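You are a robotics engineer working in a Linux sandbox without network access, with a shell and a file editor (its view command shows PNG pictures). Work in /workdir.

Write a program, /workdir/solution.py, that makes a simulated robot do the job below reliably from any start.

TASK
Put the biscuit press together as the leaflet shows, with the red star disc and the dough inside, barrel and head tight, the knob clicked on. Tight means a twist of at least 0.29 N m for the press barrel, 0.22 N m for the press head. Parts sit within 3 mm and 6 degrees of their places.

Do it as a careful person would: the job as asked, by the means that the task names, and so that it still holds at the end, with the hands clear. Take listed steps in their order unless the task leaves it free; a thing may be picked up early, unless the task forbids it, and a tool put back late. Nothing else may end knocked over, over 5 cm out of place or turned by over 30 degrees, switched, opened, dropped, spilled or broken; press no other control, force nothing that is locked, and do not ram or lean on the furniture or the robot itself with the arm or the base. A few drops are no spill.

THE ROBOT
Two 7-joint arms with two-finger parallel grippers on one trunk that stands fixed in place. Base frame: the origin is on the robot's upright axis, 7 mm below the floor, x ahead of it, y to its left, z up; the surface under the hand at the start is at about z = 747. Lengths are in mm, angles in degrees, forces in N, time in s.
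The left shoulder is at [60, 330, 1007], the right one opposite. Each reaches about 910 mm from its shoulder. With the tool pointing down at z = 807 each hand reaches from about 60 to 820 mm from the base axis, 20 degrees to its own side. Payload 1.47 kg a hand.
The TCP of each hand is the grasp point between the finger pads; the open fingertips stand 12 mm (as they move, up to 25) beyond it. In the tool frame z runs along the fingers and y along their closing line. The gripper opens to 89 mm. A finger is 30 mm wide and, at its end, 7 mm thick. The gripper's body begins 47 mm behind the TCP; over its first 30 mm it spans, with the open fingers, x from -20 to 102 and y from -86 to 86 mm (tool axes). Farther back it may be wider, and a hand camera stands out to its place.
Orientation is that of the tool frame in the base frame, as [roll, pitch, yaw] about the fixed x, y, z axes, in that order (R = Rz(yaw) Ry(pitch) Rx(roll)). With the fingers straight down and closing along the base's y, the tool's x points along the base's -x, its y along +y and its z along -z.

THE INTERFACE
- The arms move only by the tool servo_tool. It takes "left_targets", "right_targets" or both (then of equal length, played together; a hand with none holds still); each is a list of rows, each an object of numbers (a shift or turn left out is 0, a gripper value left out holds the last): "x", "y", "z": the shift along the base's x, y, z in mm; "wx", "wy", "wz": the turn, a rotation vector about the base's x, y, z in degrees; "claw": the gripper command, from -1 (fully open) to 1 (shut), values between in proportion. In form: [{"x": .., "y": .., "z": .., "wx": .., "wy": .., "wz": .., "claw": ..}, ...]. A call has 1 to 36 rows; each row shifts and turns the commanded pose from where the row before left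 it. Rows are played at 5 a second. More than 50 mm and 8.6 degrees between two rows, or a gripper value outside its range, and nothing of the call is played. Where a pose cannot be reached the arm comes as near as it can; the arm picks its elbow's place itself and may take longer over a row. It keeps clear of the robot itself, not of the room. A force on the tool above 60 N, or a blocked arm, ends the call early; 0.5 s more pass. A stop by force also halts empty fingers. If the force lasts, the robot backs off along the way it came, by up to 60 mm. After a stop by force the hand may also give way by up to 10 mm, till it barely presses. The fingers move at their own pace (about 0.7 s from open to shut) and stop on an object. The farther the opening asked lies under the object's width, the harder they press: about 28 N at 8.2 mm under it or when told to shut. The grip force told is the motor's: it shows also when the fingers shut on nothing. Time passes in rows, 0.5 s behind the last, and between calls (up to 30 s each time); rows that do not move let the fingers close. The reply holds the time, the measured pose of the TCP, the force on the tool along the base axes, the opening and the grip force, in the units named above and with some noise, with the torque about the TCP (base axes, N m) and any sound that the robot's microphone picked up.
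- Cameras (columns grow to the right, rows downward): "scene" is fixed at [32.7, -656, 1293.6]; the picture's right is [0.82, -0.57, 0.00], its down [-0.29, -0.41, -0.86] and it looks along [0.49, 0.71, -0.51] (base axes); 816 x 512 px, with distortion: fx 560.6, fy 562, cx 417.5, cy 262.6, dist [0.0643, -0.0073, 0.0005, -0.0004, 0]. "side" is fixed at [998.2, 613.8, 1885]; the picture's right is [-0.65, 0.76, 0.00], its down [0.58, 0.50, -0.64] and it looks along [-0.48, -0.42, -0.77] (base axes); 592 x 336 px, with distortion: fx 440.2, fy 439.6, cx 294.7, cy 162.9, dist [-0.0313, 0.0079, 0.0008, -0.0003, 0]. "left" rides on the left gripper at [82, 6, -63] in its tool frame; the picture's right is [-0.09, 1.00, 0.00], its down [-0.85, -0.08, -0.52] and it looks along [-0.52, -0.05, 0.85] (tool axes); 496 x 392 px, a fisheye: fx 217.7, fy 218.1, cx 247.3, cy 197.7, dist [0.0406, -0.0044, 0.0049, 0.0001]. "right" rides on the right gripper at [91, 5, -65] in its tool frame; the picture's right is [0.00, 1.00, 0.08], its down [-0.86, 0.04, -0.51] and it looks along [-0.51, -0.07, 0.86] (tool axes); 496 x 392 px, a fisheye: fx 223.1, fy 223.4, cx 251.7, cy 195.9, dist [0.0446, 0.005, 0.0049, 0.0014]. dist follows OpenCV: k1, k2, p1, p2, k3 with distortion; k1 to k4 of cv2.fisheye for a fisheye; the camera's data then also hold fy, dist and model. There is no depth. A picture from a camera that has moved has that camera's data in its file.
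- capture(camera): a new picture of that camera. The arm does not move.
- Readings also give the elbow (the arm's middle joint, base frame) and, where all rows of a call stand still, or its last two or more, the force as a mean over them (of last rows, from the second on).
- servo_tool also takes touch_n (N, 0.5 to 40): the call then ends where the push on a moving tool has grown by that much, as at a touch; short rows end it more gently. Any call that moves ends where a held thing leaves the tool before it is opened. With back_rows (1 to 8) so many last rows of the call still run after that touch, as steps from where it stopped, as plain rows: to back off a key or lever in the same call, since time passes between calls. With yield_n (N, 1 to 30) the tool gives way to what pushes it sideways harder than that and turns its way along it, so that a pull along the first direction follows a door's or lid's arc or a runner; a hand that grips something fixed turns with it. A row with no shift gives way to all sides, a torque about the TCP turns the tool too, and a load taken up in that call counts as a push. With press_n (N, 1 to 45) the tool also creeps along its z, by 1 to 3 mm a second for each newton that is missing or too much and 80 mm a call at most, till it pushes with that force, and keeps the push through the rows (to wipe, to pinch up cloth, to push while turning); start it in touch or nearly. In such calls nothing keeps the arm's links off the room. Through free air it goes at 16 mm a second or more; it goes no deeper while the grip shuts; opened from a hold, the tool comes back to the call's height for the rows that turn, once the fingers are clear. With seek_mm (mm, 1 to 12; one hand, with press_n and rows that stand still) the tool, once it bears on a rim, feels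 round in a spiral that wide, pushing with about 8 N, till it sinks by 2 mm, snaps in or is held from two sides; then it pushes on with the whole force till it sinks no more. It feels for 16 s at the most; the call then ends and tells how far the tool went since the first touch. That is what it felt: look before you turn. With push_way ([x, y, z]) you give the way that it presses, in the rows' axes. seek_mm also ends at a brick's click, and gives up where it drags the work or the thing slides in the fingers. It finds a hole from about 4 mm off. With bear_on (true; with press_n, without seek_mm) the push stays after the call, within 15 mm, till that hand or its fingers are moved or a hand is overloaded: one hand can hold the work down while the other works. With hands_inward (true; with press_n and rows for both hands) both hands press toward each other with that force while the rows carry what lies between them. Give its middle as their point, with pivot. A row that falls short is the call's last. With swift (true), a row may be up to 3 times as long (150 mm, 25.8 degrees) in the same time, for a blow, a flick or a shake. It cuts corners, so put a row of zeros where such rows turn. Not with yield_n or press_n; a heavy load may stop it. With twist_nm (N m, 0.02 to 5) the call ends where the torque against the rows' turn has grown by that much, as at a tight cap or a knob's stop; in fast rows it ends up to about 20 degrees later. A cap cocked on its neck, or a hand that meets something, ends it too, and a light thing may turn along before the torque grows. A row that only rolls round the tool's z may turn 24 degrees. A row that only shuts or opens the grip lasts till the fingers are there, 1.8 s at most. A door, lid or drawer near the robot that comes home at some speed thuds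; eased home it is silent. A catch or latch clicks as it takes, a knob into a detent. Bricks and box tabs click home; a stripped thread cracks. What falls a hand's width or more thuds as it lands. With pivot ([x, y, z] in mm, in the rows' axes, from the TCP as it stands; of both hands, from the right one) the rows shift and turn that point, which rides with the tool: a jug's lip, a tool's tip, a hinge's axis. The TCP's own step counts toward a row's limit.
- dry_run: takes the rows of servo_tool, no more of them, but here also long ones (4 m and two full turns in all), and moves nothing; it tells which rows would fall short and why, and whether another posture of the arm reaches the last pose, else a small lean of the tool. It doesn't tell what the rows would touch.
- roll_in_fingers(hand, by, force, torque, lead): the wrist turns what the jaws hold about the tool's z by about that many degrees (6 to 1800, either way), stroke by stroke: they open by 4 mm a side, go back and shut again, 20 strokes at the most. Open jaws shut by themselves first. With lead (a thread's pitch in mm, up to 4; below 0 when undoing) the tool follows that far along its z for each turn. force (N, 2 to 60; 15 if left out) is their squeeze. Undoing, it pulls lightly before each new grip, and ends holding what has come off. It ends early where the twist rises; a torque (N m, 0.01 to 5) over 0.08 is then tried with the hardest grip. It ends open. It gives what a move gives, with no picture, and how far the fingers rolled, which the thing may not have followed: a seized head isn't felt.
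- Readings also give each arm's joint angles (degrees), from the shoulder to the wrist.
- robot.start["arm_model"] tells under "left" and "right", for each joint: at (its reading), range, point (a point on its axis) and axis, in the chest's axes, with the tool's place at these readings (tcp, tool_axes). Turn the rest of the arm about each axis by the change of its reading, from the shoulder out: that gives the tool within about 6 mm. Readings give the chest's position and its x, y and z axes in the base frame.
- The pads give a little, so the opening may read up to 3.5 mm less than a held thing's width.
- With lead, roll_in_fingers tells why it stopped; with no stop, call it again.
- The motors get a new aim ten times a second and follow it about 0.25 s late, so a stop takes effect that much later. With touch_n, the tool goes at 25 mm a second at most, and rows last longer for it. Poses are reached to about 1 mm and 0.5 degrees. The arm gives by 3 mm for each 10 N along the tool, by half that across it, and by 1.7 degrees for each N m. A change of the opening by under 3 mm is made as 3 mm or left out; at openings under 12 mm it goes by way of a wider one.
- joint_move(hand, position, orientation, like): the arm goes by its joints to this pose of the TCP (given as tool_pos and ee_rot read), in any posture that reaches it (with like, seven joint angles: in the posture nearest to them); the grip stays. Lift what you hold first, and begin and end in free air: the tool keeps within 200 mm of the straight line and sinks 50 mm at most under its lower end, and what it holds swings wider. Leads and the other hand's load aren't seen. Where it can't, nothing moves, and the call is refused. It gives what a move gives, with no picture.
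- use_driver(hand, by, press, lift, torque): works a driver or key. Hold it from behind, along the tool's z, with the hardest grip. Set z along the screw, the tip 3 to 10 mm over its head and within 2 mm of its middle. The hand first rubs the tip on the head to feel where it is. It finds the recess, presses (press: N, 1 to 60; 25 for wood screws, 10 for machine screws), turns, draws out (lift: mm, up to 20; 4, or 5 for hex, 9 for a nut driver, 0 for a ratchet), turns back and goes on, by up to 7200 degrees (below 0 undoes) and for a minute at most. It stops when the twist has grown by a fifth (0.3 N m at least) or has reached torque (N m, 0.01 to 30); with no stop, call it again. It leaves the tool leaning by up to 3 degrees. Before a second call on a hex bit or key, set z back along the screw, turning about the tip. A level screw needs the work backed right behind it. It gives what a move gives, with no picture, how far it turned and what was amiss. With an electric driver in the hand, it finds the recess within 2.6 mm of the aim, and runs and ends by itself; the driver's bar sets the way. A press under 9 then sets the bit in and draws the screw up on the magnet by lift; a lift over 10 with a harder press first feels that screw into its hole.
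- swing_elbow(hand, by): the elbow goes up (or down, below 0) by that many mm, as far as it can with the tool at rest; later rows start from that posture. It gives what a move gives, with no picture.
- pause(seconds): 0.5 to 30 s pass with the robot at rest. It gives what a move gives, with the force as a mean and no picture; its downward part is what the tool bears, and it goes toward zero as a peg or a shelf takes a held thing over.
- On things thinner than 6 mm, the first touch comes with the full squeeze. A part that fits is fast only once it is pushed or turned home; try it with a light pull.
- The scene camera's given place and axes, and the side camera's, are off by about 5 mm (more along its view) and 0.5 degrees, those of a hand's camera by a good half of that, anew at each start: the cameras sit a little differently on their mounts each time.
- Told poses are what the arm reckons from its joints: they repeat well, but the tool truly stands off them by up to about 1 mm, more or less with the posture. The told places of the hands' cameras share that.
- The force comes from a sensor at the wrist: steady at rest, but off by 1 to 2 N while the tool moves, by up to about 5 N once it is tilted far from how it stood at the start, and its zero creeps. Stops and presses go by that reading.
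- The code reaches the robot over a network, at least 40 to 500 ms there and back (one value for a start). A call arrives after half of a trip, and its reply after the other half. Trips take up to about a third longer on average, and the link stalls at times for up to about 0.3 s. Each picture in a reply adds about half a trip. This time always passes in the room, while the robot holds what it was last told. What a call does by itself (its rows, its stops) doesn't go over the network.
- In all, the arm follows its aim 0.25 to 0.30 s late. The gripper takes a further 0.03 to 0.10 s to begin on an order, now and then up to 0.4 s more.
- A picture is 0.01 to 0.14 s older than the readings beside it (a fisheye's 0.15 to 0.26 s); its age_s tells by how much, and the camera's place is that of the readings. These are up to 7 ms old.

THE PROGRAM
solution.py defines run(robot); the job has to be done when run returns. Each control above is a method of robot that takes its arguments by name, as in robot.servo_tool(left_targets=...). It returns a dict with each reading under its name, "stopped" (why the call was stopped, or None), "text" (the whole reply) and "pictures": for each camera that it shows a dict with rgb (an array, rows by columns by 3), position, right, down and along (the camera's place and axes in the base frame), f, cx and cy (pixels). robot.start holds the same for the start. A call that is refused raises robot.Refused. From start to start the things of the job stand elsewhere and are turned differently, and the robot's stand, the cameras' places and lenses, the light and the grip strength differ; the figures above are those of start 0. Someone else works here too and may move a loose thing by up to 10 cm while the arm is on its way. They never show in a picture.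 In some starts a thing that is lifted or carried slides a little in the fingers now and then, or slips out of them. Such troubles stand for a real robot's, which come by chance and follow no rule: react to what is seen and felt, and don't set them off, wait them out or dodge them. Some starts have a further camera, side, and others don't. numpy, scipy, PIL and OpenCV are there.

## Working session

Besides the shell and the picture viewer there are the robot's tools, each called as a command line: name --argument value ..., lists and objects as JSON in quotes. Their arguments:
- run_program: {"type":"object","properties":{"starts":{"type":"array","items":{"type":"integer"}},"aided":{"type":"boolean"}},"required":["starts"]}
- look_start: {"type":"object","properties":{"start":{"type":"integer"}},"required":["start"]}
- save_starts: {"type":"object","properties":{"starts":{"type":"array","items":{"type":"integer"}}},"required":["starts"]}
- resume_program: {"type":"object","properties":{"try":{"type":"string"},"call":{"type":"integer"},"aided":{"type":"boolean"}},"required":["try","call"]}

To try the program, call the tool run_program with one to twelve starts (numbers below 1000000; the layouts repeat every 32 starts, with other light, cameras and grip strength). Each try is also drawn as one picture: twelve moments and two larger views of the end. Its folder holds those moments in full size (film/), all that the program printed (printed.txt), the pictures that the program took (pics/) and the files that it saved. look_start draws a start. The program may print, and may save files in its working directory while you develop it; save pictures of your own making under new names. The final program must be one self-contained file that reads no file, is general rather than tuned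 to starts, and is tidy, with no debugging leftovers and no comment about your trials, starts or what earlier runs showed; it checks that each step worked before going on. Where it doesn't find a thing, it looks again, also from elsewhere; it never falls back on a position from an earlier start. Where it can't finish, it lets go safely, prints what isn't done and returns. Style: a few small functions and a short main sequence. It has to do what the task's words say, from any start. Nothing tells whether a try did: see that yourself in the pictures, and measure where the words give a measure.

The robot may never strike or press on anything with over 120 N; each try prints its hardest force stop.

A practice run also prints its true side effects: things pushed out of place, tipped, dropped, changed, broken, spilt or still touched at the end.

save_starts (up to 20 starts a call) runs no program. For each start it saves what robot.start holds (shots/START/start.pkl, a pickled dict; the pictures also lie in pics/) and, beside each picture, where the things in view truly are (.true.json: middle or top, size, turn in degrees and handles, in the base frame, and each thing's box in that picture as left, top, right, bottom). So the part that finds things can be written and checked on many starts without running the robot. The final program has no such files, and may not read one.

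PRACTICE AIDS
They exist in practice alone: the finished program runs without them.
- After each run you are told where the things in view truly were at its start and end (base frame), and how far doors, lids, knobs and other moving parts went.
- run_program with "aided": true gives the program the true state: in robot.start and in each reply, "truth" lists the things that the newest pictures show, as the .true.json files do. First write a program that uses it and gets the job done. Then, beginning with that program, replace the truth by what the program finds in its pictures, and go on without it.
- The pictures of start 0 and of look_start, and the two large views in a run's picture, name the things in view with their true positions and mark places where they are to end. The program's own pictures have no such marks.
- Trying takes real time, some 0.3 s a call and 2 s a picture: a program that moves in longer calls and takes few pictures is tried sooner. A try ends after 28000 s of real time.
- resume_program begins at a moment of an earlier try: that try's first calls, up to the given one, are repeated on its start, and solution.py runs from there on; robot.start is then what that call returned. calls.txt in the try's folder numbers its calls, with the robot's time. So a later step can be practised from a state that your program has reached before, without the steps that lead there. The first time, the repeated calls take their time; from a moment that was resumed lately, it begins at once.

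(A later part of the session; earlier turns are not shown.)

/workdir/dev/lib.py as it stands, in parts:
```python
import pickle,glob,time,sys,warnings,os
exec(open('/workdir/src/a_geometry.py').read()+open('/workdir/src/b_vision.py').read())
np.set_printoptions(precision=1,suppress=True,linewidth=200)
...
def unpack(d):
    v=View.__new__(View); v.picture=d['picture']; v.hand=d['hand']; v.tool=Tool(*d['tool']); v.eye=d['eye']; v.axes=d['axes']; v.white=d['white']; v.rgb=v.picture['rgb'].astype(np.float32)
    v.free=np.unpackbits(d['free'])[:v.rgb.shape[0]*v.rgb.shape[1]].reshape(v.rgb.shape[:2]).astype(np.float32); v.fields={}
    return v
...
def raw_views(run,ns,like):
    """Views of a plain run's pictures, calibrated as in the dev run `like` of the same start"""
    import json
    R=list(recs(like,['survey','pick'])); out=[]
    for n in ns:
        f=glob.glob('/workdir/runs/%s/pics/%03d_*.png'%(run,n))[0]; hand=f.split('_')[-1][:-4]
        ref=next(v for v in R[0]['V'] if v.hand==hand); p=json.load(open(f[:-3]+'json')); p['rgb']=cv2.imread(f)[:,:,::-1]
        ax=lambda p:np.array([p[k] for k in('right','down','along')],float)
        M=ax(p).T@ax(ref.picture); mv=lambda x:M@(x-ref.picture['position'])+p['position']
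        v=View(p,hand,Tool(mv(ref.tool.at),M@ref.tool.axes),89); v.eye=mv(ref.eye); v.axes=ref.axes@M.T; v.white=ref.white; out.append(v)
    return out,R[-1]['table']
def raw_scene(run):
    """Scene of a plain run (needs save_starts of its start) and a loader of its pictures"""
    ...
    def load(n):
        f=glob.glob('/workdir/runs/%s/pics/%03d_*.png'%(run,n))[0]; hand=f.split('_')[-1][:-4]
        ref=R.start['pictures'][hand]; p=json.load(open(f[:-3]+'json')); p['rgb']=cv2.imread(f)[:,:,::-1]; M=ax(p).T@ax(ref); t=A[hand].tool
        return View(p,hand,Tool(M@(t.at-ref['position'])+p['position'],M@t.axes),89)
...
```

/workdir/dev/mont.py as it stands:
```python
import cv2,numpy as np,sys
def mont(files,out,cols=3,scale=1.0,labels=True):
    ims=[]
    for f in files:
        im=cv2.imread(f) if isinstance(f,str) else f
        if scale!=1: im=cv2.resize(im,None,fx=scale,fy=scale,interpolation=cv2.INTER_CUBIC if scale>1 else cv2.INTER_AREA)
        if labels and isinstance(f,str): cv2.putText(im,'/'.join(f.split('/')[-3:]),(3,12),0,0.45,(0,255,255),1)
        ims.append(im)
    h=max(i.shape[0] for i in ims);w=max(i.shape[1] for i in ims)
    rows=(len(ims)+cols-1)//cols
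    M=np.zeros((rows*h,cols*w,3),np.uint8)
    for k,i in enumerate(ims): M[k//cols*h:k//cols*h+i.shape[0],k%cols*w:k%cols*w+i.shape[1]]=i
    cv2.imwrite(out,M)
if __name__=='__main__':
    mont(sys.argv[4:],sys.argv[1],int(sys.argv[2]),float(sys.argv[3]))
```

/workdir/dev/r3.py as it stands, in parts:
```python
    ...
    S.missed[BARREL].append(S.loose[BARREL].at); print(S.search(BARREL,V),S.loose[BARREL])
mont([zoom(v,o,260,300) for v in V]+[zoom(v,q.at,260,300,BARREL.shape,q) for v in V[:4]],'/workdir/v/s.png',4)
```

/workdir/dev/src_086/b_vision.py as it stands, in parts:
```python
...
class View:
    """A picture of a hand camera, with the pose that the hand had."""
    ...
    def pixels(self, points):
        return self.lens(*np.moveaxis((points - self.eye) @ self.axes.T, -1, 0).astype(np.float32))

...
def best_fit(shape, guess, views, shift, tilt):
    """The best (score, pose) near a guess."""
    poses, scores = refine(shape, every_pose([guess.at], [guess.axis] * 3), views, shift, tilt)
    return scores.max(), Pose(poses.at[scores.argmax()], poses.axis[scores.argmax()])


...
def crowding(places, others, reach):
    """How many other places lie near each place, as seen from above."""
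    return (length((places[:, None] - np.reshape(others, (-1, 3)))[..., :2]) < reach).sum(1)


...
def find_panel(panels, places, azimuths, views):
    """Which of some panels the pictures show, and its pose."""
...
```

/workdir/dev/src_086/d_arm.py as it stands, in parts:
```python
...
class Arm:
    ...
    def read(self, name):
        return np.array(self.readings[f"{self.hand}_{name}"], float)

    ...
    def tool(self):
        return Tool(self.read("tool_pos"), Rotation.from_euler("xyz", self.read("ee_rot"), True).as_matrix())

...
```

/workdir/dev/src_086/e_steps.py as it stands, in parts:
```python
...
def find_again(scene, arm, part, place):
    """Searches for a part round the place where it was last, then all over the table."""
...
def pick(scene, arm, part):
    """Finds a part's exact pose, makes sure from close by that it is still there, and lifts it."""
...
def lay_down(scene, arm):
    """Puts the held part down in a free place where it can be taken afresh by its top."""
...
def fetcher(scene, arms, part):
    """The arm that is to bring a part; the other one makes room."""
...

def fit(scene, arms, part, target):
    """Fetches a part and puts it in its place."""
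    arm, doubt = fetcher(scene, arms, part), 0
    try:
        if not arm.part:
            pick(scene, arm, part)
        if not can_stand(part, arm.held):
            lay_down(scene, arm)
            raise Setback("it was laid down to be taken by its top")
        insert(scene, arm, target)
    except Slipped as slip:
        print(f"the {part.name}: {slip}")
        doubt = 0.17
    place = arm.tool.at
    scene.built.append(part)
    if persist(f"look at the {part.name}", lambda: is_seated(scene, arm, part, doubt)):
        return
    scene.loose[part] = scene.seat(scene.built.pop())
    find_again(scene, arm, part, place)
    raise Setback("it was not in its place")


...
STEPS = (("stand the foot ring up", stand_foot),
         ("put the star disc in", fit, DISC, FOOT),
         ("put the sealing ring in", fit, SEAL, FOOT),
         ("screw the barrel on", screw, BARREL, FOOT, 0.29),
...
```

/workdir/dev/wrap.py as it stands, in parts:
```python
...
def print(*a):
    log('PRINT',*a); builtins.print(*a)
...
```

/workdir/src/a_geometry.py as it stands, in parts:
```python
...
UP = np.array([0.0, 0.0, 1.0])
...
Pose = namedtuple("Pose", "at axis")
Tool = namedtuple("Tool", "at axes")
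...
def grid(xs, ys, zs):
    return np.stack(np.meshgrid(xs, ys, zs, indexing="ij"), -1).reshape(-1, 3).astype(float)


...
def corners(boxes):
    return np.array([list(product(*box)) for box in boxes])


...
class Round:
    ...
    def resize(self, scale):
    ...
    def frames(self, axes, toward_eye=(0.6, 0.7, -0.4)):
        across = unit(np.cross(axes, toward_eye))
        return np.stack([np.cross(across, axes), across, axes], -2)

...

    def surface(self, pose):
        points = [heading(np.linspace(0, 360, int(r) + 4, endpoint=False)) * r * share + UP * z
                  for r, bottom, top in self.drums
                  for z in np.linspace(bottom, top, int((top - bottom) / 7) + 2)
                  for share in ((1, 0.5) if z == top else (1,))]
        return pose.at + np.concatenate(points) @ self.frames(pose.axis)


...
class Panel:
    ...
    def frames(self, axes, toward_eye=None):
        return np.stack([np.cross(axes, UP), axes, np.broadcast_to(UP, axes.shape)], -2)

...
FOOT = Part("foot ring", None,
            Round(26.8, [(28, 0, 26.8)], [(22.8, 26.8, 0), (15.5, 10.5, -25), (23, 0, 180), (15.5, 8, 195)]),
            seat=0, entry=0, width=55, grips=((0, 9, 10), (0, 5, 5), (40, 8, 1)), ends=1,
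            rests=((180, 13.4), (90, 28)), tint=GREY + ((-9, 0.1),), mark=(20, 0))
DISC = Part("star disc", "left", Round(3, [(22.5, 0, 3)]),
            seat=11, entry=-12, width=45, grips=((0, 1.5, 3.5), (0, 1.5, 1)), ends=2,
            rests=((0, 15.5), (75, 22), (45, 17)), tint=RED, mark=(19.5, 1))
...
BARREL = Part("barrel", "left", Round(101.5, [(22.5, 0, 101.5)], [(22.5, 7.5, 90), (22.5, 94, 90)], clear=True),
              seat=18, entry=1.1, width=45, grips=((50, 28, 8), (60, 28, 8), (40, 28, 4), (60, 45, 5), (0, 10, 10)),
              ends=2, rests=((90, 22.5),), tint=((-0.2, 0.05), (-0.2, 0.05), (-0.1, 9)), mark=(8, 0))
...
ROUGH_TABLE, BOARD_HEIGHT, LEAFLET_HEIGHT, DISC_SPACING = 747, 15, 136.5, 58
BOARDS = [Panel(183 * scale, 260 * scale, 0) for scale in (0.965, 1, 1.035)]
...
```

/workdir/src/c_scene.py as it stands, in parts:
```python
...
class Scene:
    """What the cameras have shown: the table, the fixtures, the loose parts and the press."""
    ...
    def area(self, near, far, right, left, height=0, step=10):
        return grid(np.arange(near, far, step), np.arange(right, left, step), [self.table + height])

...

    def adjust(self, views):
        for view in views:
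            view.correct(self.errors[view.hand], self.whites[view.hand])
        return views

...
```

View /workdir/runs/088_start217/film.png

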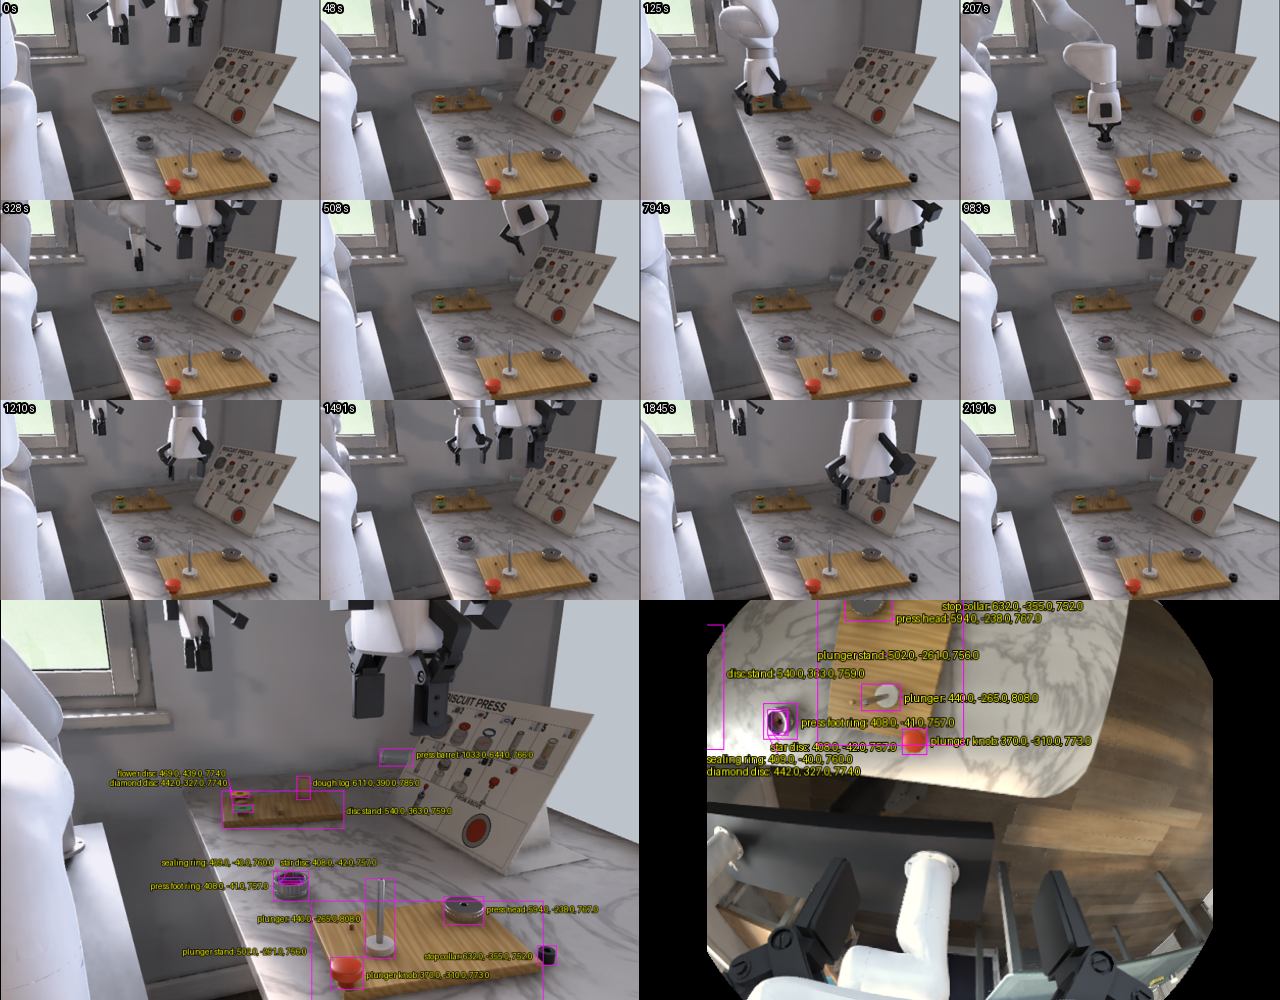

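```bash
cd /workdir && for s in 25 57 89 121 153 185 217; do for d in runs/*_start$s; do [ -d $d ] && echo "$d: $(sort $d/printed.txt | uniq -c | tr '\n' ';' | cut -c1-400)"; done; done; cd dev; python3 - <<'E'
import glob,json,re
import numpy as np
fs=sorted((int(re.findall(r'(\d+)_\w+\.png',f)[0]),f) for f in glob.glob('/workdir/runs/088_start217/pics/*.png'))
caps=[l.split() for l in open('/workdir/runs/088_start217/calls.txt') if 'capture' in l]
for (n,f),c in list(zip([x for x in fs if x[0]>0],caps))[:50]:
    print(n,f.split('_')[-1],c[0],c[1],np.round(json.load(open(f[:-3]+'json'))['position']))
E
```

```text
runs/054_start57:       1 The barrel took a twist of 0.45 N m.;      1 The head took a twist of 0.36 N m.;      1 The press is put together.;      1 set the barrel on: its other end has to go down;
runs/056_start57:       1 5 attempts failed;      1 CRASH KeyError: Part(name='head', hand='right', shape=<<run_path>.Round object at 0x7ff82d55f020>, seat=107.5, entry=40, width=55, grips=((0, 8, 5), (0, 6, 3), (40, 8, 2)), ends=1, rests=((25, 19), (180, 8.7), (90, 27.6)), tint=((-0.2, 0.15), (-0.2, 0.15), (-9, 9)), mark=(16, 8));      1 foot ring: it was not where it had been;      1 foot ring: laid down;      1 
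runs/058_start57:       1 CRASH <run_path>.Setback: the arm found no way there;      1 False [ 563.7 -311.8 1690.6] [0.8 0.3 0.6] [ 90.  -15.2 -59.5  61.4  80.2  -0.8 -30.1] [ 175.4  -54.2 -119.1   43.8  128.9  -95.  -122.1] [ 315.1 -304.  1158.1];      1 False [ 576.7 -156.9 1032. ] [-0.3  0.5 -0.8] [ 4.6 23.7  0.  79.  31.4 93.5 62. ] [ 175.4  -54.2 -119.1   43.8  128.9  -95.  -122.1] [ 315.1 -304.  1158.1];     
runs/060_start57:       1 CRASH <run_path>.Setback: the arm found no way there;      1 False [ 552.5 -309.9 1690.6] [0.8 0.3 0.6] [ 90.  -15.2 -59.5  61.4  80.2  -0.8 -30.1] [118.5 -27.9 -80.   55.8  96.3 -31.9 -60.1] [ 167.1 -419.  1270.1];      1 False [ 567.5  -83.6 1594.6] [0.6 0.7 0.2] [ 61.5  -2.3 -39.7  67.3  63.9  30.7   0.6] [118.5 -27.9 -80.   55.8  96.3 -31.9 -60.1] [ 167.1 -419.  1270.1];      1 False [
runs/062_start57:       1 False [ 576.7 -156.9 1032. ] [-0.3  0.5 -0.8] [ 4.6 23.7  0.  79.  31.4 93.5 62. ] [ 173.8  -58.6 -106.7   42.4  120.1   33.9 -125.4] [ 321.8 -308.  1146.9];      1 False [ 576.7 -156.9 1032. ] [-0.3  0.5 -0.8] [ 4.6 23.7  0.  79.  31.4 93.5 62. ] [106.  -25.5 -64.3  57.1  84.7  58.  -50.4] [ 133.9 -419.1 1281. ];      1 False [ 576.7 -156.9 1032. ] [-0.3  0.5 -0.8] [ 4.6 23.7  0.  79.  31
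runs/063_start89:       1 The barrel took a twist of 0.45 N m.;      1 The head took a twist of 0.36 N m.;      1 The press is put together.;      1 set the barrel on: its other end has to go down;
runs/066_start121:       1 The barrel took a twist of 0.46 N m.;      1 The head took a twist of 0.34 N m.;      1 The press is put together.;      1 set the barrel on: it was not in its place;      1 the barrel: it slipped from the fingers;
runs/072_start153:       1 Stopped, as 14 attempts failed. Not done: screw the head tight, put the collar on, click the knob on, check the press.;      1 The barrel took a twist of 0.46 N m.;     14 screw the head tight: the fingers did not get round it;      1 set the barrel on: its other end has to go down;      1 the head: it slipped from the fingers;
runs/080_start185:       1 Stopped, as 14 attempts failed. Not done: screw the barrel on, put the dough in, put the plunger in, screw the head on, put the collar on, click the knob on, check the press.;     14 set the barrel on: it was not where it had been;
runs/088_start217:       1 Stopped, as 14 attempts failed. Not done: screw the barrel on, put the dough in, put the plunger in, screw the head on, put the collar on, click the knob on, check the press.;     14 set the barrel on: it was not where it had been;
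7 left.png 5 11.8 [ 453.  455. 1055.]
11 left.png 8 15.8 [ 503.  216. 1056.]
15 left.png 11 21.3 [ 626.  277. 1056.]
18 left.png 14 25.2 [ 496.   44. 1055.]
22 left.png 17 29.3 [ 448.  333. 1056.]
25 left.png 20 33.0 [ 607.  296. 1128.]
29 left.png 23 37.8 [ 600.   55. 1146.]
33 left.png 26 43.5 [ 606.  365. 1134.]
39 right.png 31 52.5 [ 449. -458. 1051.]
43 right.png 34 56.4 [ 500. -219. 1051.]
47 right.png 37 61.9 [ 627. -281. 1051.]
51 right.png 40 66.0 [ 502.  -42. 1051.]
54 right.png 43 69.5 [ 451. -332. 1052.]
58 right.png 46 72.7 [ 614. -292. 1126.]
62 right.png 49 76.9 [ 606.  -54. 1145.]
65 right.png 52 81.8 [ 602. -367. 1129.]
75 right.png 59 125.1 [ 367. -109.  944.]
78 right.png 62 128.9 [473. -80. 943.]
87 left.png 69 143.1 [370. 435. 952.]
90 left.png 72 146.8 [474. 467. 962.]
98 left.png 79 157.3 [482. 468. 908.]
108 left.png 87 174.3 [378.  56. 890.]
112 left.png 91 179.2 [484.  28. 890.]
116 left.png 94 182.7 [432.  44. 885.]
124 left.png 101 193.8 [357. -29. 948.]
127 left.png 104 197.6 [462. -58. 948.]
138 left.png 114 218.6 [589. 307. 967.]
142 left.png 117 222.3 [500. 372. 966.]
150 left.png 124 232.9 [550. 398. 907.]
159 left.png 132 250.8 [486.  28. 889.]
162 left.png 135 254.6 [381.  55. 888.]
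165 left.png 138 258.3 [433.  43. 884.]
174 left.png 146 270.7 [356. -30. 948.]
177 left.png 149 274.4 [463. -60. 948.]
189 left.png 159 298.4 [633. 377. 965.]
192 left.png 162 302.4 [ 688.  424. 1055.]
199 left.png 168 314.0 [650. 408. 982.]
202 left.png 171 317.8 [545. 436. 982.]
207 left.png 176 325.9 [618. 299. 982.]
211 left.png 179 329.8 [646. 405. 982.]
217 left.png 185 343.8 [ 453.  455. 1056.]
221 left.png 188 347.8 [ 504.  216. 1056.]
224 left.png 191 353.2 [ 625.  277. 1055.]
227 left.png 194 357.2 [ 497.   44. 1055.]
230 left.png 197 361.3 [ 447.  334. 1055.]
234 left.png 200 365.1 [ 607.  296. 1128.]
237 left.png 203 369.7 [ 600.   55. 1146.]
240 left.png 206 374.7 [ 606.  366. 1134.]
245 right.png 211 383.7 [ 449. -458. 1051.]
249 right.png 214 387.6 [ 499. -219. 1051.]
```

```bash
cd /workdir/dev && cat > r6.py <<'E'
from lib import *
import json,re
run=sys.argv[1]; o=np.array(sys.argv[2].split(','),float); size=float(sys.argv[3]); ims=[]
for n in map(int,sys.argv[4:]):
    f=glob.glob('/workdir/runs/%s/pics/%03d_*.png'%(run,n))[0]
    p=json.load(open(f[:-3]+'json')); p['rgb']=cv2.imread(f)[:,:,::-1]; p.setdefault('f',p.get('fx'))
    v=View(p,'right',Tool(np.array(p['position'])+UP*500,np.eye(3)),89)
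    a,b=np.meshgrid(*[(np.arange(400)-199.5)*size/400]*2)
    im=cv2.remap(v.rgb,*v.pixels(o-a[...,None]*[0,1,0]-b[...,None]*[1,0,0]),cv2.INTER_CUBIC)
    im=np.clip(255*(np.clip(im,0,255)/255)**.75,0,255).astype(np.uint8)[:,:,::-1].copy()
    cv2.putText(im,str(n),(5,20),0,.7,(0,255,255),2); ims.append(im)
mont(ims,'/workdir/v/s.png',3)
E
python3 r6.py 088_start217 800,450,766 500 33 138 150 177 189 192 199 202 211; sed -n 149,170p ../runs/088_start217/calls.txt
```

```text
149 274.4 s capture
150 276.7 s servo_tool
151 278.5 s servo_tool
152 284.3 s servo_tool
153 285.6 s servo_tool
154 287.4 s servo_tool
155 289.9 s servo_tool
156 294.8 s joint_move
157 296.9 s servo_tool
158 298.1 s pause
159 298.4 s capture
160 300.9 s servo_tool
161 302.1 s pause
162 302.4 s capture
163 304.5 s servo_tool
164 306.4 s servo_tool
165 310.5 s joint_move
166 312.5 s servo_tool
167 313.7 s pause
168 314.0 s capture
169 316.2 s servo_tool
170 317.5 s pause
```

View /workdir/v/s.png

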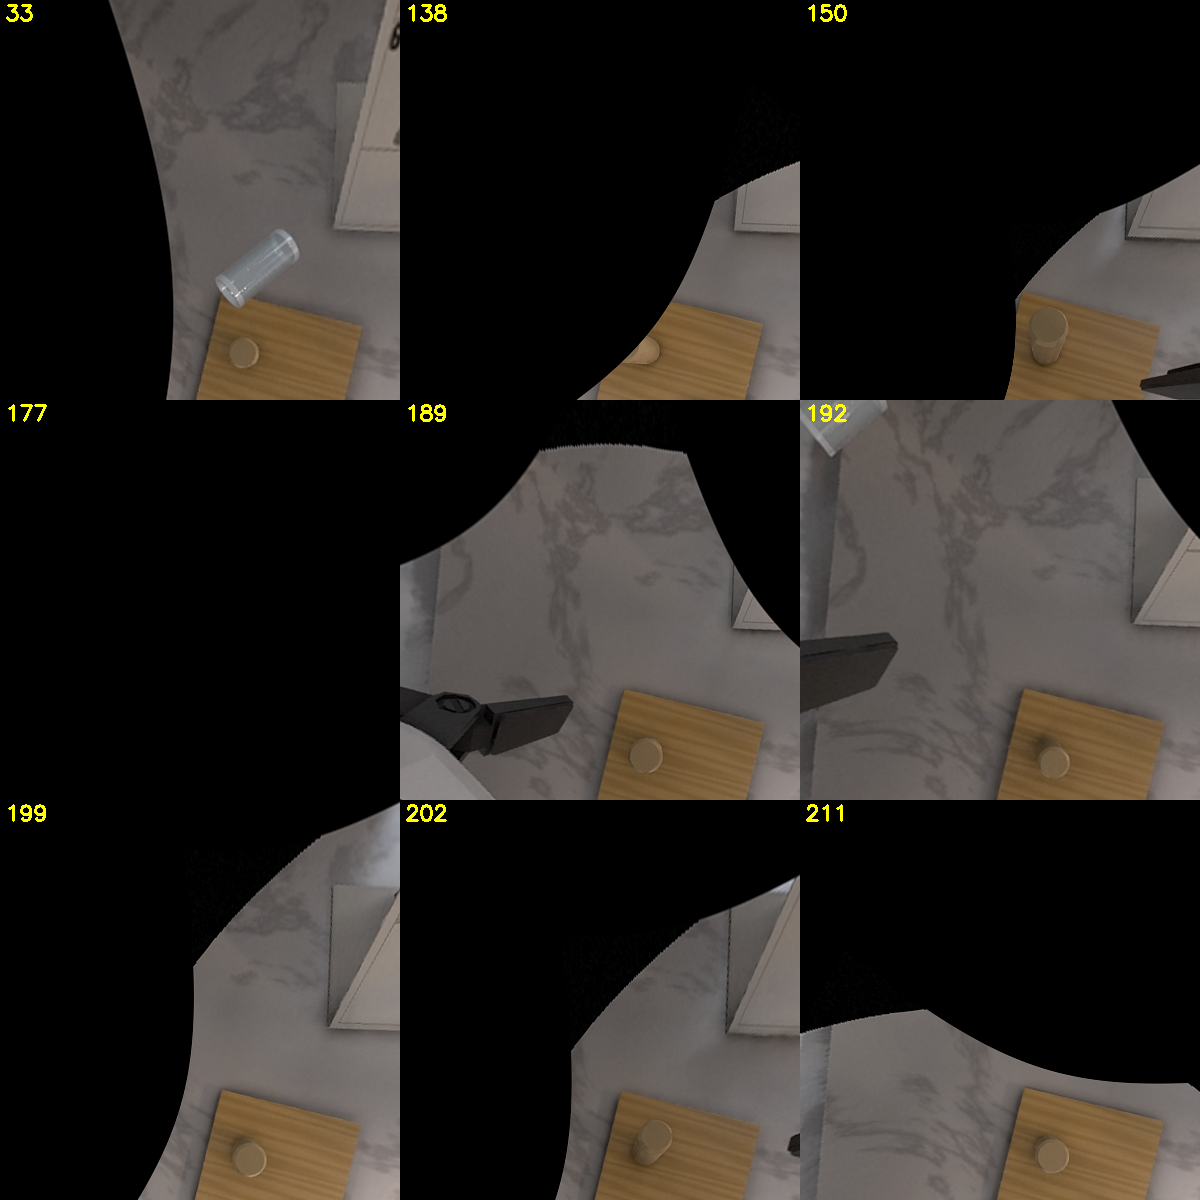

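```bash
cd /workdir/dev && ls ../runs/088_start217/film ../runs/080_start185/film ../runs/072_start153/film && python3 - <<'E'
import cv2,glob
from mont import mont
ims=[]
for run in ('088_start217','080_start185','072_start153'):
    for f in sorted(glob.glob('/workdir/runs/%s/film/*'%run))[:5]:
        im=cv2.imread(f); h,w=im.shape[:2]
        c=im[int(.3*h):int(.65*h),int(.3*w):int(.7*w)]; c=cv2.resize(c,(400,220),interpolation=cv2.INTER_CUBIC)
        cv2.putText(c,run[-3:]+' '+f.split('/')[-1][:-4],(5,20),0,.6,(0,255,255),2); ims.append(c)
ims=[ims[5*j+i] for i in range(5) for j in range(3)]
mont(ims,'/workdir/v/s.png',3)
E
```

```text
../runs/072_start153/film:
00_0s.png
01_44s.png
02_127s.png
03_179s.png
04_251s.png
05_352s.png
06_542s.png
07_749s.png
08_923s.png
09_1080s.png
10_1331s.png
11_1543s.png

../runs/080_start185/film:
00_0s.png
01_61s.png
02_133s.png
03_214s.png
04_331s.png
05_455s.png
06_692s.png
07_907s.png
08_1116s.png
09_1378s.png
10_1609s.png
11_1940s.png

../runs/088_start217/film:
00_0s.png
01_48s.png
02_125s.png
03_207s.png
04_328s.png
05_508s.png
06_794s.png
07_983s.png
08_1210s.png
09_1491s.png
10_1845s.png
11_2191s.png
```

View /workdir/v/s.png

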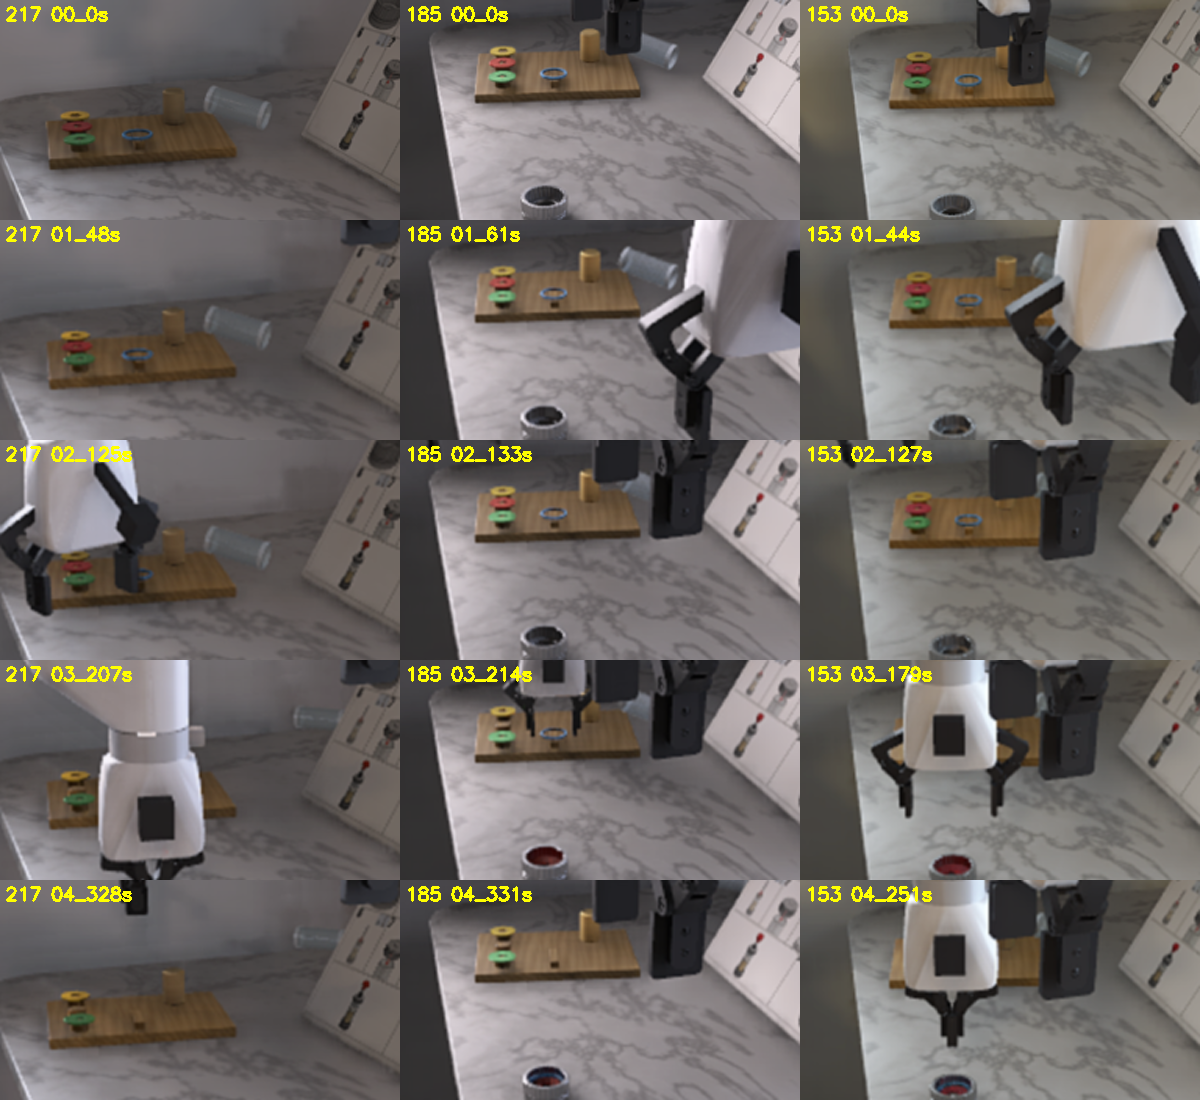

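```bash
cd /workdir && sed -n 60,90p runs/088_start217/calls.txt | tr '\n' ';' && cat > solution.py <<'E'
def run(robot):
    for _ in range(16):
        r = robot.capture(camera="scene")
        print(r.get("time_s"), [(t["name"], t["centre"], t.get("tilt"), t.get("yaw")) for t in r["truth"] if t["name"] in ("press barrel", "disc stand")])
        robot.pause(seconds=10)
E
```

```text
60 127.4 s servo_tool;61 128.7 s pause;62 128.9 s capture;63 131.3 s servo_tool;64 134.7 s joint_move;65 136.5 s servo_tool;66 139.5 s joint_move;67 141.5 s servo_tool;68 142.8 s pause;69 143.1 s capture;70 145.3 s servo_tool;71 146.6 s pause;72 146.8 s capture;73 149.2 s servo_tool;74 151.2 s servo_tool;75 152.7 s joint_move;76 154.5 s servo_tool;77 155.9 s servo_tool;78 157.1 s pause;79 157.3 s capture;80 161.6 s servo_tool;81 163.5 s servo_tool;82 165.5 s servo_tool;83 170.1 s servo_tool;84 171.3 s servo_tool;85 172.8 s servo_tool;86 174.1 s pause;87 174.3 s capture;88 176.6 s servo_tool;89 177.7 s servo_tool;90 179.0 s pause;
```

resume_program --try "088_start217" --call 54 --aided true

```text
start 217: the program ran to its end; ended at 264 s after 32 calls; force stops 0; side effects: none; picture: runs/089_start217/film.png
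truly, at the start (base frame, mm): press foot ring middle [407.0, -39.0, 757.0], turned 74.0 degrees; star disc middle [456.0, 386.0, 774.0], turned 40.0 degrees; sealing ring middle [524.0, 317.0, 773.0], turned -104.0 degrees; dough log middle [611.0, 390.0, 785.0], turned -144.0 degrees; plunger middle [440.0, -265.0, 808.0], turned 130.0 degrees; stop collar middle [632.0, -355.0, 752.0], turned -52.0 degrees; press barrel middle [713.0, 375.0, 774.0], turned -44.0 degrees; press head middle [594.0, -238.0, 767.0], turned -6.0 degrees; plunger knob middle [370.0, -310.0, 773.0], turned 30.0 degrees; diamond disc middle [442.0, 327.0, 774.0], turned -104.0 degrees; plunger stand middle [502.0, -261.0, 756.0], turned -101.0 degrees; disc stand middle [540.0, 363.0, 759.0], turned -104.0 degrees; flower disc middle [469.0, 439.0, 774.0], turned -104.0 degrees
truly, at the end (base frame, mm): press foot ring middle [407.0, -39.0, 757.0], turned 74.0 degrees; star disc middle [456.0, 386.0, 774.0], turned 40.0 degrees; sealing ring middle [524.0, 317.0, 773.0], turned -104.0 degrees; dough log middle [611.0, 390.0, 785.0], turned -144.0 degrees; plunger middle [440.0, -265.0, 808.0], turned 130.0 degrees; stop collar middle [632.0, -355.0, 752.0], turned -52.0 degrees; press barrel middle [713.0, 375.0, 774.0], turned -44.0 degrees; press head middle [594.0, -238.0, 767.0], turned -6.0 degrees; plunger knob middle [370.0, -310.0, 773.0], turned 30.0 degrees; diamond disc middle [442.0, 327.0, 774.0], turned -104.0 degrees; flower disc middle [469.0, 439.0, 774.0], turned -104.0 degrees; disc stand middle [540.0, 363.0, 759.0], turned -104.0 degrees; plunger stand middle [502.0, -261.0, 756.0], turned -101.0 degrees
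None [('press barrel', [713.0, 375.0, 774.0], 100, -44.0), ('disc stand', [540.0, 363.0, 759.0], 0, -104.0)]
None [('press barrel', [713.0, 375.0, 774.0], 100, -44.0), ('disc stand', [540.0, 363.0, 759.0], 0, -104.0)]
None [('press barrel', [713.0, 375.0, 774.0], 100, -44.0), ('disc stand', [540.0, 363.0, 759.0], 0, -104.0)]
None [('press barrel', [713.0, 375.0, 774.0], 100, -44.0), ('disc stand', [540.0, 363.0, 759.0], 0, -104.0)]
None [('press barrel', [713.0, 375.0, 774.0], 100, -44.0), ('disc stand', [540.0, 363.0, 759.0], 0, -104.0)]
None [('press barrel', [713.0, 375.0, 774.0], 100, -44.0), ('disc stand', [540.0, 363.0, 759.0], 0, -104.0)]
None [('press barrel', [713.0, 375.0, 774.0], 100, -44.0), ('disc stand', [540.0, 363.0, 759.0], 0, -104.0)]
None [('press barrel', [713.0, 375.0, 774.0], 100, -44.0), ('disc stand', [540.0, 363.0, 759.0], 0, -104.0)]
None [('press barrel', [713.0, 375.0, 774.0], 100, -44.0), ('disc stand', [540.0, 363.0, 759.0], 0, -104.0)]
None [('press barrel', [713.0, 375.0, 774.0], 100, -44.0), ('disc stand', [540.0, 363.0, 759.0], 0, -104.0)]
None [('press barrel', [713.0, 375.0, 774.0], 100, -44.0), ('disc stand', [540.0, 363.0, 759.0], 0, -104.0)]
None [('press barrel', [713.0, 375.0, 774.0], 100, -44.0), ('disc stand', [540.0, 363.0, 759.0], 0, -104.0)]
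None [('press barrel', [713.0, 375.0, 774.0], 100, -44.0), ('disc stand', [540.0, 363.0, 759.0], 0, -104.0)]
None [('press barrel', [713.0, 375.0, 774.0], 100, -44.0), ('disc stand', [540.0, 363.0, 759.0], 0, -104.0)]
None [('press barrel', [713.0, 375.0, 774.0], 100, -44.0), ('disc stand', [540.0, 363.0, 759.0], 0, -104.0)]
None [('press barrel', [713.0, 375.0, 774.0], 100, -44.0), ('disc stand', [540.0, 363.0, 759.0], 0, -104.0)]
```

```bash
cd /workdir && cp solution.py dev/watch.py && cp dev/final_087.py solution.py
```

```text
(no output)
```

```bash
cd /workdir && cat > solution.py <<'E'
def run(robot):
    print({k: robot.start.get(k) for k in ("left_tool_pos", "left_ft_force", "left_opening", "stopped")})
    for _ in range(3):
        r = robot.capture(camera="scene")
        print([(t["name"], t["centre"], t.get("tilt"), t.get("yaw")) for t in r["truth"] if t["name"] in ("press barrel", "disc stand", "star disc")])
        robot.pause(seconds=3)
E
```

```text
(no output)
```

resume_program --try "088_start217" --call 80 --aided true

```text
start 217: the program ran to its end; ended at 174 s after 6 calls; force stops 0; side effects: none; picture: runs/090_start217/film.png
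truly, at the start (base frame, mm): press foot ring middle [407.0, -39.0, 757.0], turned 74.0 degrees; star disc middle [456.0, 386.0, 774.0], turned 40.0 degrees; sealing ring middle [524.0, 317.0, 773.0], turned -104.0 degrees; dough log middle [611.0, 390.0, 785.0], turned -144.0 degrees; plunger middle [440.0, -265.0, 808.0], turned 130.0 degrees; stop collar middle [632.0, -355.0, 752.0], turned -52.0 degrees; press barrel middle [713.0, 375.0, 774.0], turned -44.0 degrees; press head middle [594.0, -238.0, 767.0], turned -6.0 degrees; plunger knob middle [370.0, -310.0, 773.0], turned 30.0 degrees; diamond disc middle [442.0, 327.0, 774.0], turned -104.0 degrees; plunger stand middle [502.0, -261.0, 756.0], turned -101.0 degrees; disc stand middle [540.0, 363.0, 759.0], turned -104.0 degrees; flower disc middle [469.0, 439.0, 774.0], turned -104.0 degrees
truly, at the end (base frame, mm): press foot ring middle [407.0, -39.0, 757.0], turned 74.0 degrees; star disc middle [456.0, 386.0, 774.0], turned 40.0 degrees; sealing ring middle [524.0, 317.0, 773.0], turned -104.0 degrees; dough log middle [611.0, 390.0, 785.0], turned -144.0 degrees; plunger middle [440.0, -265.0, 808.0], turned 130.0 degrees; stop collar middle [632.0, -355.0, 752.0], turned -52.0 degrees; press barrel middle [713.0, 375.0, 774.0], turned -44.0 degrees; press head middle [594.0, -238.0, 767.0], turned -6.0 degrees; plunger knob middle [370.0, -310.0, 773.0], turned 30.0 degrees; flower disc middle [469.0, 439.0, 774.0], turned -104.0 degrees; diamond disc middle [442.0, 327.0, 774.0], turned -104.0 degrees; disc stand middle [540.0, 363.0, 759.0], turned -104.0 degrees; plunger stand middle [502.0, -261.0, 756.0], turned -101.0 degrees
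{'left_tool_pos': [457.0, 386.0, 794.3], 'left_ft_force': [0.2, -0.1, 0.3], 'left_opening': 60.1, 'stopped': None}
[('star disc', [456.0, 386.0, 774.0], 0, 40.0), ('press barrel', [713.0, 375.0, 774.0], 100, -44.0), ('disc stand', [540.0, 363.0, 759.0], 0, -104.0)]
[('star disc', [456.0, 386.0, 774.0], 0, 40.0), ('press barrel', [713.0, 375.0, 774.0], 100, -44.0), ('disc stand', [540.0, 363.0, 759.0], 0, -104.0)]
[('star disc', [456.0, 386.0, 774.0], 0, 40.0), ('press barrel', [713.0, 375.0, 774.0], 100, -44.0), ('disc stand', [540.0, 363.0, 759.0], 0, -104.0)]
```

resume_program --try "088_start217" --call 82 --aided true

```text
start 217: the program ran to its end; ended at 178 s after 6 calls; force stops 0; side effects: press star is still touched; picture: runs/091_start217/film.png
truly, at the start (base frame, mm): press foot ring middle [407.0, -39.0, 757.0], turned 74.0 degrees; star disc middle [456.0, 386.0, 774.0], turned 40.0 degrees; sealing ring middle [524.0, 317.0, 773.0], turned -104.0 degrees; dough log middle [611.0, 390.0, 785.0], turned -144.0 degrees; plunger middle [440.0, -265.0, 808.0], turned 130.0 degrees; stop collar middle [632.0, -355.0, 752.0], turned -52.0 degrees; press barrel middle [713.0, 375.0, 774.0], turned -44.0 degrees; press head middle [594.0, -238.0, 767.0], turned -6.0 degrees; plunger knob middle [370.0, -310.0, 773.0], turned 30.0 degrees; diamond disc middle [442.0, 327.0, 774.0], turned -104.0 degrees; plunger stand middle [502.0, -261.0, 756.0], turned -101.0 degrees; disc stand middle [540.0, 363.0, 759.0], turned -104.0 degrees; flower disc middle [469.0, 439.0, 774.0], turned -104.0 degrees
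truly, at the end (base frame, mm): press foot ring middle [407.0, -39.0, 757.0], turned 74.0 degrees; star disc middle [456.0, 386.0, 819.0], turned 40.0 degrees; sealing ring middle [524.0, 317.0, 773.0], turned -104.0 degrees; dough log middle [611.0, 390.0, 785.0], turned -144.0 degrees; plunger middle [440.0, -265.0, 808.0], turned 130.0 degrees; stop collar middle [632.0, -355.0, 752.0], turned -52.0 degrees; press barrel middle [1033.0, 644.0, 766.0], turned 42.0 degrees; press head middle [594.0, -238.0, 767.0], turned -6.0 degrees; plunger knob middle [370.0, -310.0, 773.0], turned 30.0 degrees; flower disc middle [469.0, 439.0, 774.0], turned -104.0 degrees; diamond disc middle [442.0, 327.0, 774.0], turned -104.0 degrees; disc stand middle [540.0, 363.0, 759.0], turned -104.0 degrees; plunger stand middle [502.0, -261.0, 756.0], turned -101.0 degrees
{'left_tool_pos': [455.9, 385.9, 839.2], 'left_ft_force': [-0.1, 0.0, -0.2], 'left_opening': 42.4, 'stopped': None}
[('star disc', [456.0, 386.0, 819.0], 0, 40.0), ('press barrel', [924.0, 552.0, 766.0], 90, -140.0), ('disc stand', [540.0, 363.0, 759.0], 0, -104.0)]
[('star disc', [456.0, 386.0, 819.0], 0, 40.0), ('press barrel', [1033.0, 644.0, 766.0], 90, 42.0), ('disc stand', [540.0, 363.0, 759.0], 0, -104.0)]
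[('star disc', [456.0, 386.0, 819.0], 0, 40.0), ('press barrel', [1033.0, 644.0, 766.0], 90, 42.0), ('disc stand', [540.0, 363.0, 759.0], 0, -104.0)]
```

```bash
cd /workdir && cp solution.py dev/watch.py && cp dev/final_087.py solution.py
```

```text
(no output)
```

```bash
cd /workdir/dev && cat > r7.py <<'E'
from lib import *
exec(open('/workdir/src/c_scene.py').read())
seen=set(); k=int(sys.argv[1])
for f in sorted(glob.glob('/workdir/runs/0[5678]*/rec.pkl'))[::-1]:
    run=f.split('/')[-2]; st=int(run.split('start')[1])
    if run<'054' or st in seen or st%2!=k: continue
    L=pickle.load(open(f,'rb')); sv=next((r for r in L if r['who']=='survey'),None)
    r=next((r for r in L if r.get('part')=='barrel' and r['who'] in('examine','pick') and r.get('result')),None)
    if not sv or not r: continue
    seen.add(st); V=[unpack(v) for v in sv['views'] if v['hand']=='left']; del L
    at,ax=r['result']
    S=Scene.__new__(Scene); S.table=r['table']; S.resize(1)
    sc,q=best_fit(BARREL.shape,Pose(at,ax),V,2,5); S.resize(r['scale'])
    if not (0.04<abs(ax[2])<0.7 or 0.04<abs(q.axis[2])<0.7): continue
    panel,b=find_panel(BOARDS,S.area(320,750,60,560,BOARD_HEIGHT),np.arange(30,151,4),V)
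    end=q.at+q.axis*np.sign(q.axis[2])*BARREL.shape.height/2
    loc=(end-b.at)@panel.frames(b.axis).T; inside=np.array([panel.rise[0],panel.width])/2-abs(loc[:2])
    print('L%02d'%(st%32),run,'rise %.2f %.2f'%(abs(ax[2]),abs(q.axis[2])),'h %.1f'%(q.at[2]-S.table),'sc %.2f'%sc,'inside',inside,flush=True)
E
time ( (OMP_NUM_THREADS=1 python3 r7.py 0 & OMP_NUM_THREADS=1 python3 r7.py 1; wait) | sort )
```

```text
L03 076_start163 rise 0.06 0.01 h 21.7 sc 0.45 inside [ 12.1 -33.5]
L04 073_start164 rise 0.17 0.16 h 31.6 sc 0.67 inside [90.8  5.3]
L06 069_start134 rise 0.01 0.06 h 34.4 sc 0.56 inside [63.6 77. ]
L06 077_start166 rise 0.01 0.04 h 35.9 sc 0.64 inside [64.4 76.5]
L07 054_start71 rise 0.22 0.23 h 29.7 sc 0.93 inside [46.4 12.5]
L07 065_start103 rise 0.21 0.22 h 29.1 sc 0.64 inside [45.2 10.4]
L07 069_start135 rise 0.22 0.23 h 30.2 sc 0.91 inside [47.1 13.2]
L07 077_start167 rise 0.21 0.24 h 29.4 sc 0.74 inside [46.3 13.5]
L10 077_start170 rise 0.02 0.05 h 36.5 sc 0.75 inside [102.4  10.9]
L14 071_start142 rise 0.02 0.05 h 34.6 sc 0.66 inside [49.5 35.1]
L15 065_start111 rise 0.15 0.18 h 28.4 sc 0.73 inside [116.5   1.9]
L15 079_start175 rise 0.14 0.17 h 27.3 sc 0.75 inside [119.9  -2.5]
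L16 065_start112 rise 0.21 0.20 h 32.3 sc 0.88 inside [14.3 76.2]
L16 079_start176 rise 0.21 0.20 h 32.4 sc 0.88 inside [16.1 75.4]
L18 065_start114 rise 0.18 0.02 h 40.1 sc 0.80 inside [56.8 48.5]
L18 071_start146 rise 0.02 0.06 h 35.1 sc 0.53 inside [56.6 46.4]
L18 079_start178 rise 0.16 0.10 h 32.5 sc 0.69 inside [56.4 47.7]
L19 071_start147 rise 0.04 0.04 h 19.6 sc 0.46 inside [-69.4  21.6]
L21 076_start149 rise 0.22 0.20 h 34.6 sc 0.84 inside [102.   23.7]
L25 054_start57 rise 0.19 0.19 h 29.7 sc 0.68 inside [ 6.7 10.7]
L25 063_start89 rise 0.18 0.20 h 26.4 sc 0.55 inside [1.3 9.6]
L25 066_start121 rise 0.19 0.18 h 29.4 sc 0.76 inside [ 2.8 12.1]
L25 072_start153 rise 0.20 0.20 h 28.8 sc 0.53 inside [8.1 7.8]
L27 068_start123 rise 0.23 0.20 h 31.3 sc 0.62 inside [25.7  6.8]
L27 076_start155 rise 0.23 0.21 h 31.6 sc 0.76 inside [27.   6.8]
L28 063_start92 rise 0.01 0.05 h 34.4 sc 0.64 inside [39.5 52.4]
L28 072_start156 rise 0.00 0.06 h 34.1 sc 0.71 inside [40.1 53.7]
L31 068_start127 rise 0.18 0.20 h 29.0 sc 0.52 inside [ 2.6 56.9]
L31 073_start159 rise 0.18 0.18 h 30.3 sc 0.87 inside [ 6.  57.7]
L31 082_start191 rise 0.18 0.19 h 30.1 sc 0.74 inside [ 5.3 57.6]
real	0m49.148s
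user	1m23.399s
sys	0m3.958s
```

save_starts --starts '[217,185]'

```text
shots/217: start.pkl, pics/000_scene.true.json, pics/000_right.true.json, pics/000_left.true.json, pics/000_side.true.json
shots/185: start.pkl, pics/000_scene.true.json, pics/000_right.true.json, pics/000_left.true.json, pics/000_side.true.json
```

```bash
cd /workdir/dev && cat > r8.py <<'E'
from lib import *
S,A,L=raw_scene(sys.argv[1]); q=S.loose[BARREL]; panel,b=S.panels[0]
end=q.at+q.axis*np.sign(q.axis[2])*BARREL.shape.height/2
loc=(end-b.at)@panel.frames(b.axis).T; inside=np.array([panel.rise[0],panel.width])/2-abs(loc[:2])
print(sys.argv[1],q.at,'rise %.2f'%q.axis[2],'h %.1f'%(q.at[2]-S.table),inside,S.scale,b.at,getattr(S,'is_perched',lambda p:None)(BARREL))
E
OMP_NUM_THREADS=1 python3 r8.py 088_start217 & OMP_NUM_THREADS=1 python3 r8.py 080_start185; wait
```

```text
080_start185 [713.6 374.1 773.5] rise 0.18 h 28.5 [ 2.4 12.6] 0.97 [538.9 363.  760. ] None
088_start217 [714.3 374.1 771.3] rise 0.21 h 27.9 [ 3.6 11.6] 0.97 [539.8 362.  758.5] None
```

```bash
cd /workdir && cp -r src dev/src_088 && python3 - <<'E'
p='src/c_scene.py'; s=open(p).read()
old='''    def adjust(self, views):
'''
new='''    def is_perched(self, part):
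        """Whether a lying part is propped with its end on a corner of a board."""
        at, axis = self.loose[part]
        end = at + axis * np.sign(axis[2]) * part.shape.height / 2
        tips = np.concatenate([panel.corners(pose) for panel, pose in self.panels])
        return 0.1 < abs(axis[2]) < 0.4 and crowding(end[None], tips, 25)[0] > 0

    def adjust(self, views):
'''
assert s.count(old)==1; s=s.replace(old,new); open(p,'w').write(s)
p='src/a_geometry.py'; s=open(p).read()
old='''    def surface(self, pose):
        steps = grid(np.linspace(-0.5, 0.5, 40), np.linspace(-0.5, 0.5, int(self.width / 7)), [0])
        return pose.at + (steps[:, :1] * self.rise + steps * [0, self.width, 0]) @ self.frames(pose.axis)
'''
new='''    def points(self, pose, rows, columns):
        steps = grid(np.linspace(-0.5, 0.5, rows), np.linspace(-0.5, 0.5, columns), [0])
        return pose.at + (steps[:, :1] * self.rise + steps * [0, self.width, 0]) @ self.frames(pose.axis)

    def surface(self, pose):
        return self.points(pose, 40, int(self.width / 7))
'''
assert s.count(old)==1; s=s.replace(old,new); open(p,'w').write(s)
p='src/c_scene.py'; s=open(p).read()
s=s.replace('panel.corners(pose)','panel.points(pose, 2, 2)'); open(p,'w').write(s)
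p='src/e_steps.py'; s=open(p).read()
old='''def fit(scene, arms, part, target):
'''
new='''def secure_barrel(scene, arms):
    """Lays the barrel flat if it is perched where a touch on the board could set it rolling."""
    if BARREL in scene.loose and not scene.is_perched(BARREL):
        return
    arm = fetcher(scene, arms, BARREL)
    try:
        if not arm.part:
            pick(scene, arm, BARREL)
        lay_down(scene, arm)
    except Slipped:
        scene.loose[BARREL] = Pose(arm.tool.at, UP)
        find_again(scene, arm, BARREL, arm.tool.at)
        raise


def fit(scene, arms, part, target):
'''
assert s.count(old)==1; s=s.replace(old,new)
old='''         ("put the star disc in", fit, DISC, FOOT),
'''
assert s.count(old)==1; s=s.replace(old,'''         ("keep the barrel from rolling", secure_barrel),
'''+old); open(p,'w').write(s)
E
cat src/*.py > solution.py && python3 -c "import solution" && cp solution.py dev/final_092.py; cd dev; OMP_NUM_THREADS=1 python3 r8.py 088_start217 & OMP_NUM_THREADS=1 python3 r8.py 088_start211; wait
```

```text
088_start217 [714.3 374.1 771.3] rise 0.21 h 27.9 [ 3.6 11.6] 0.97 [539.8 362.  758.5] True
088_start211 [799.9 217.  766.2] rise 0.04 h 23.2 [-59.1  59.5] 0.97 [606.4 244.7 758. ] False
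```

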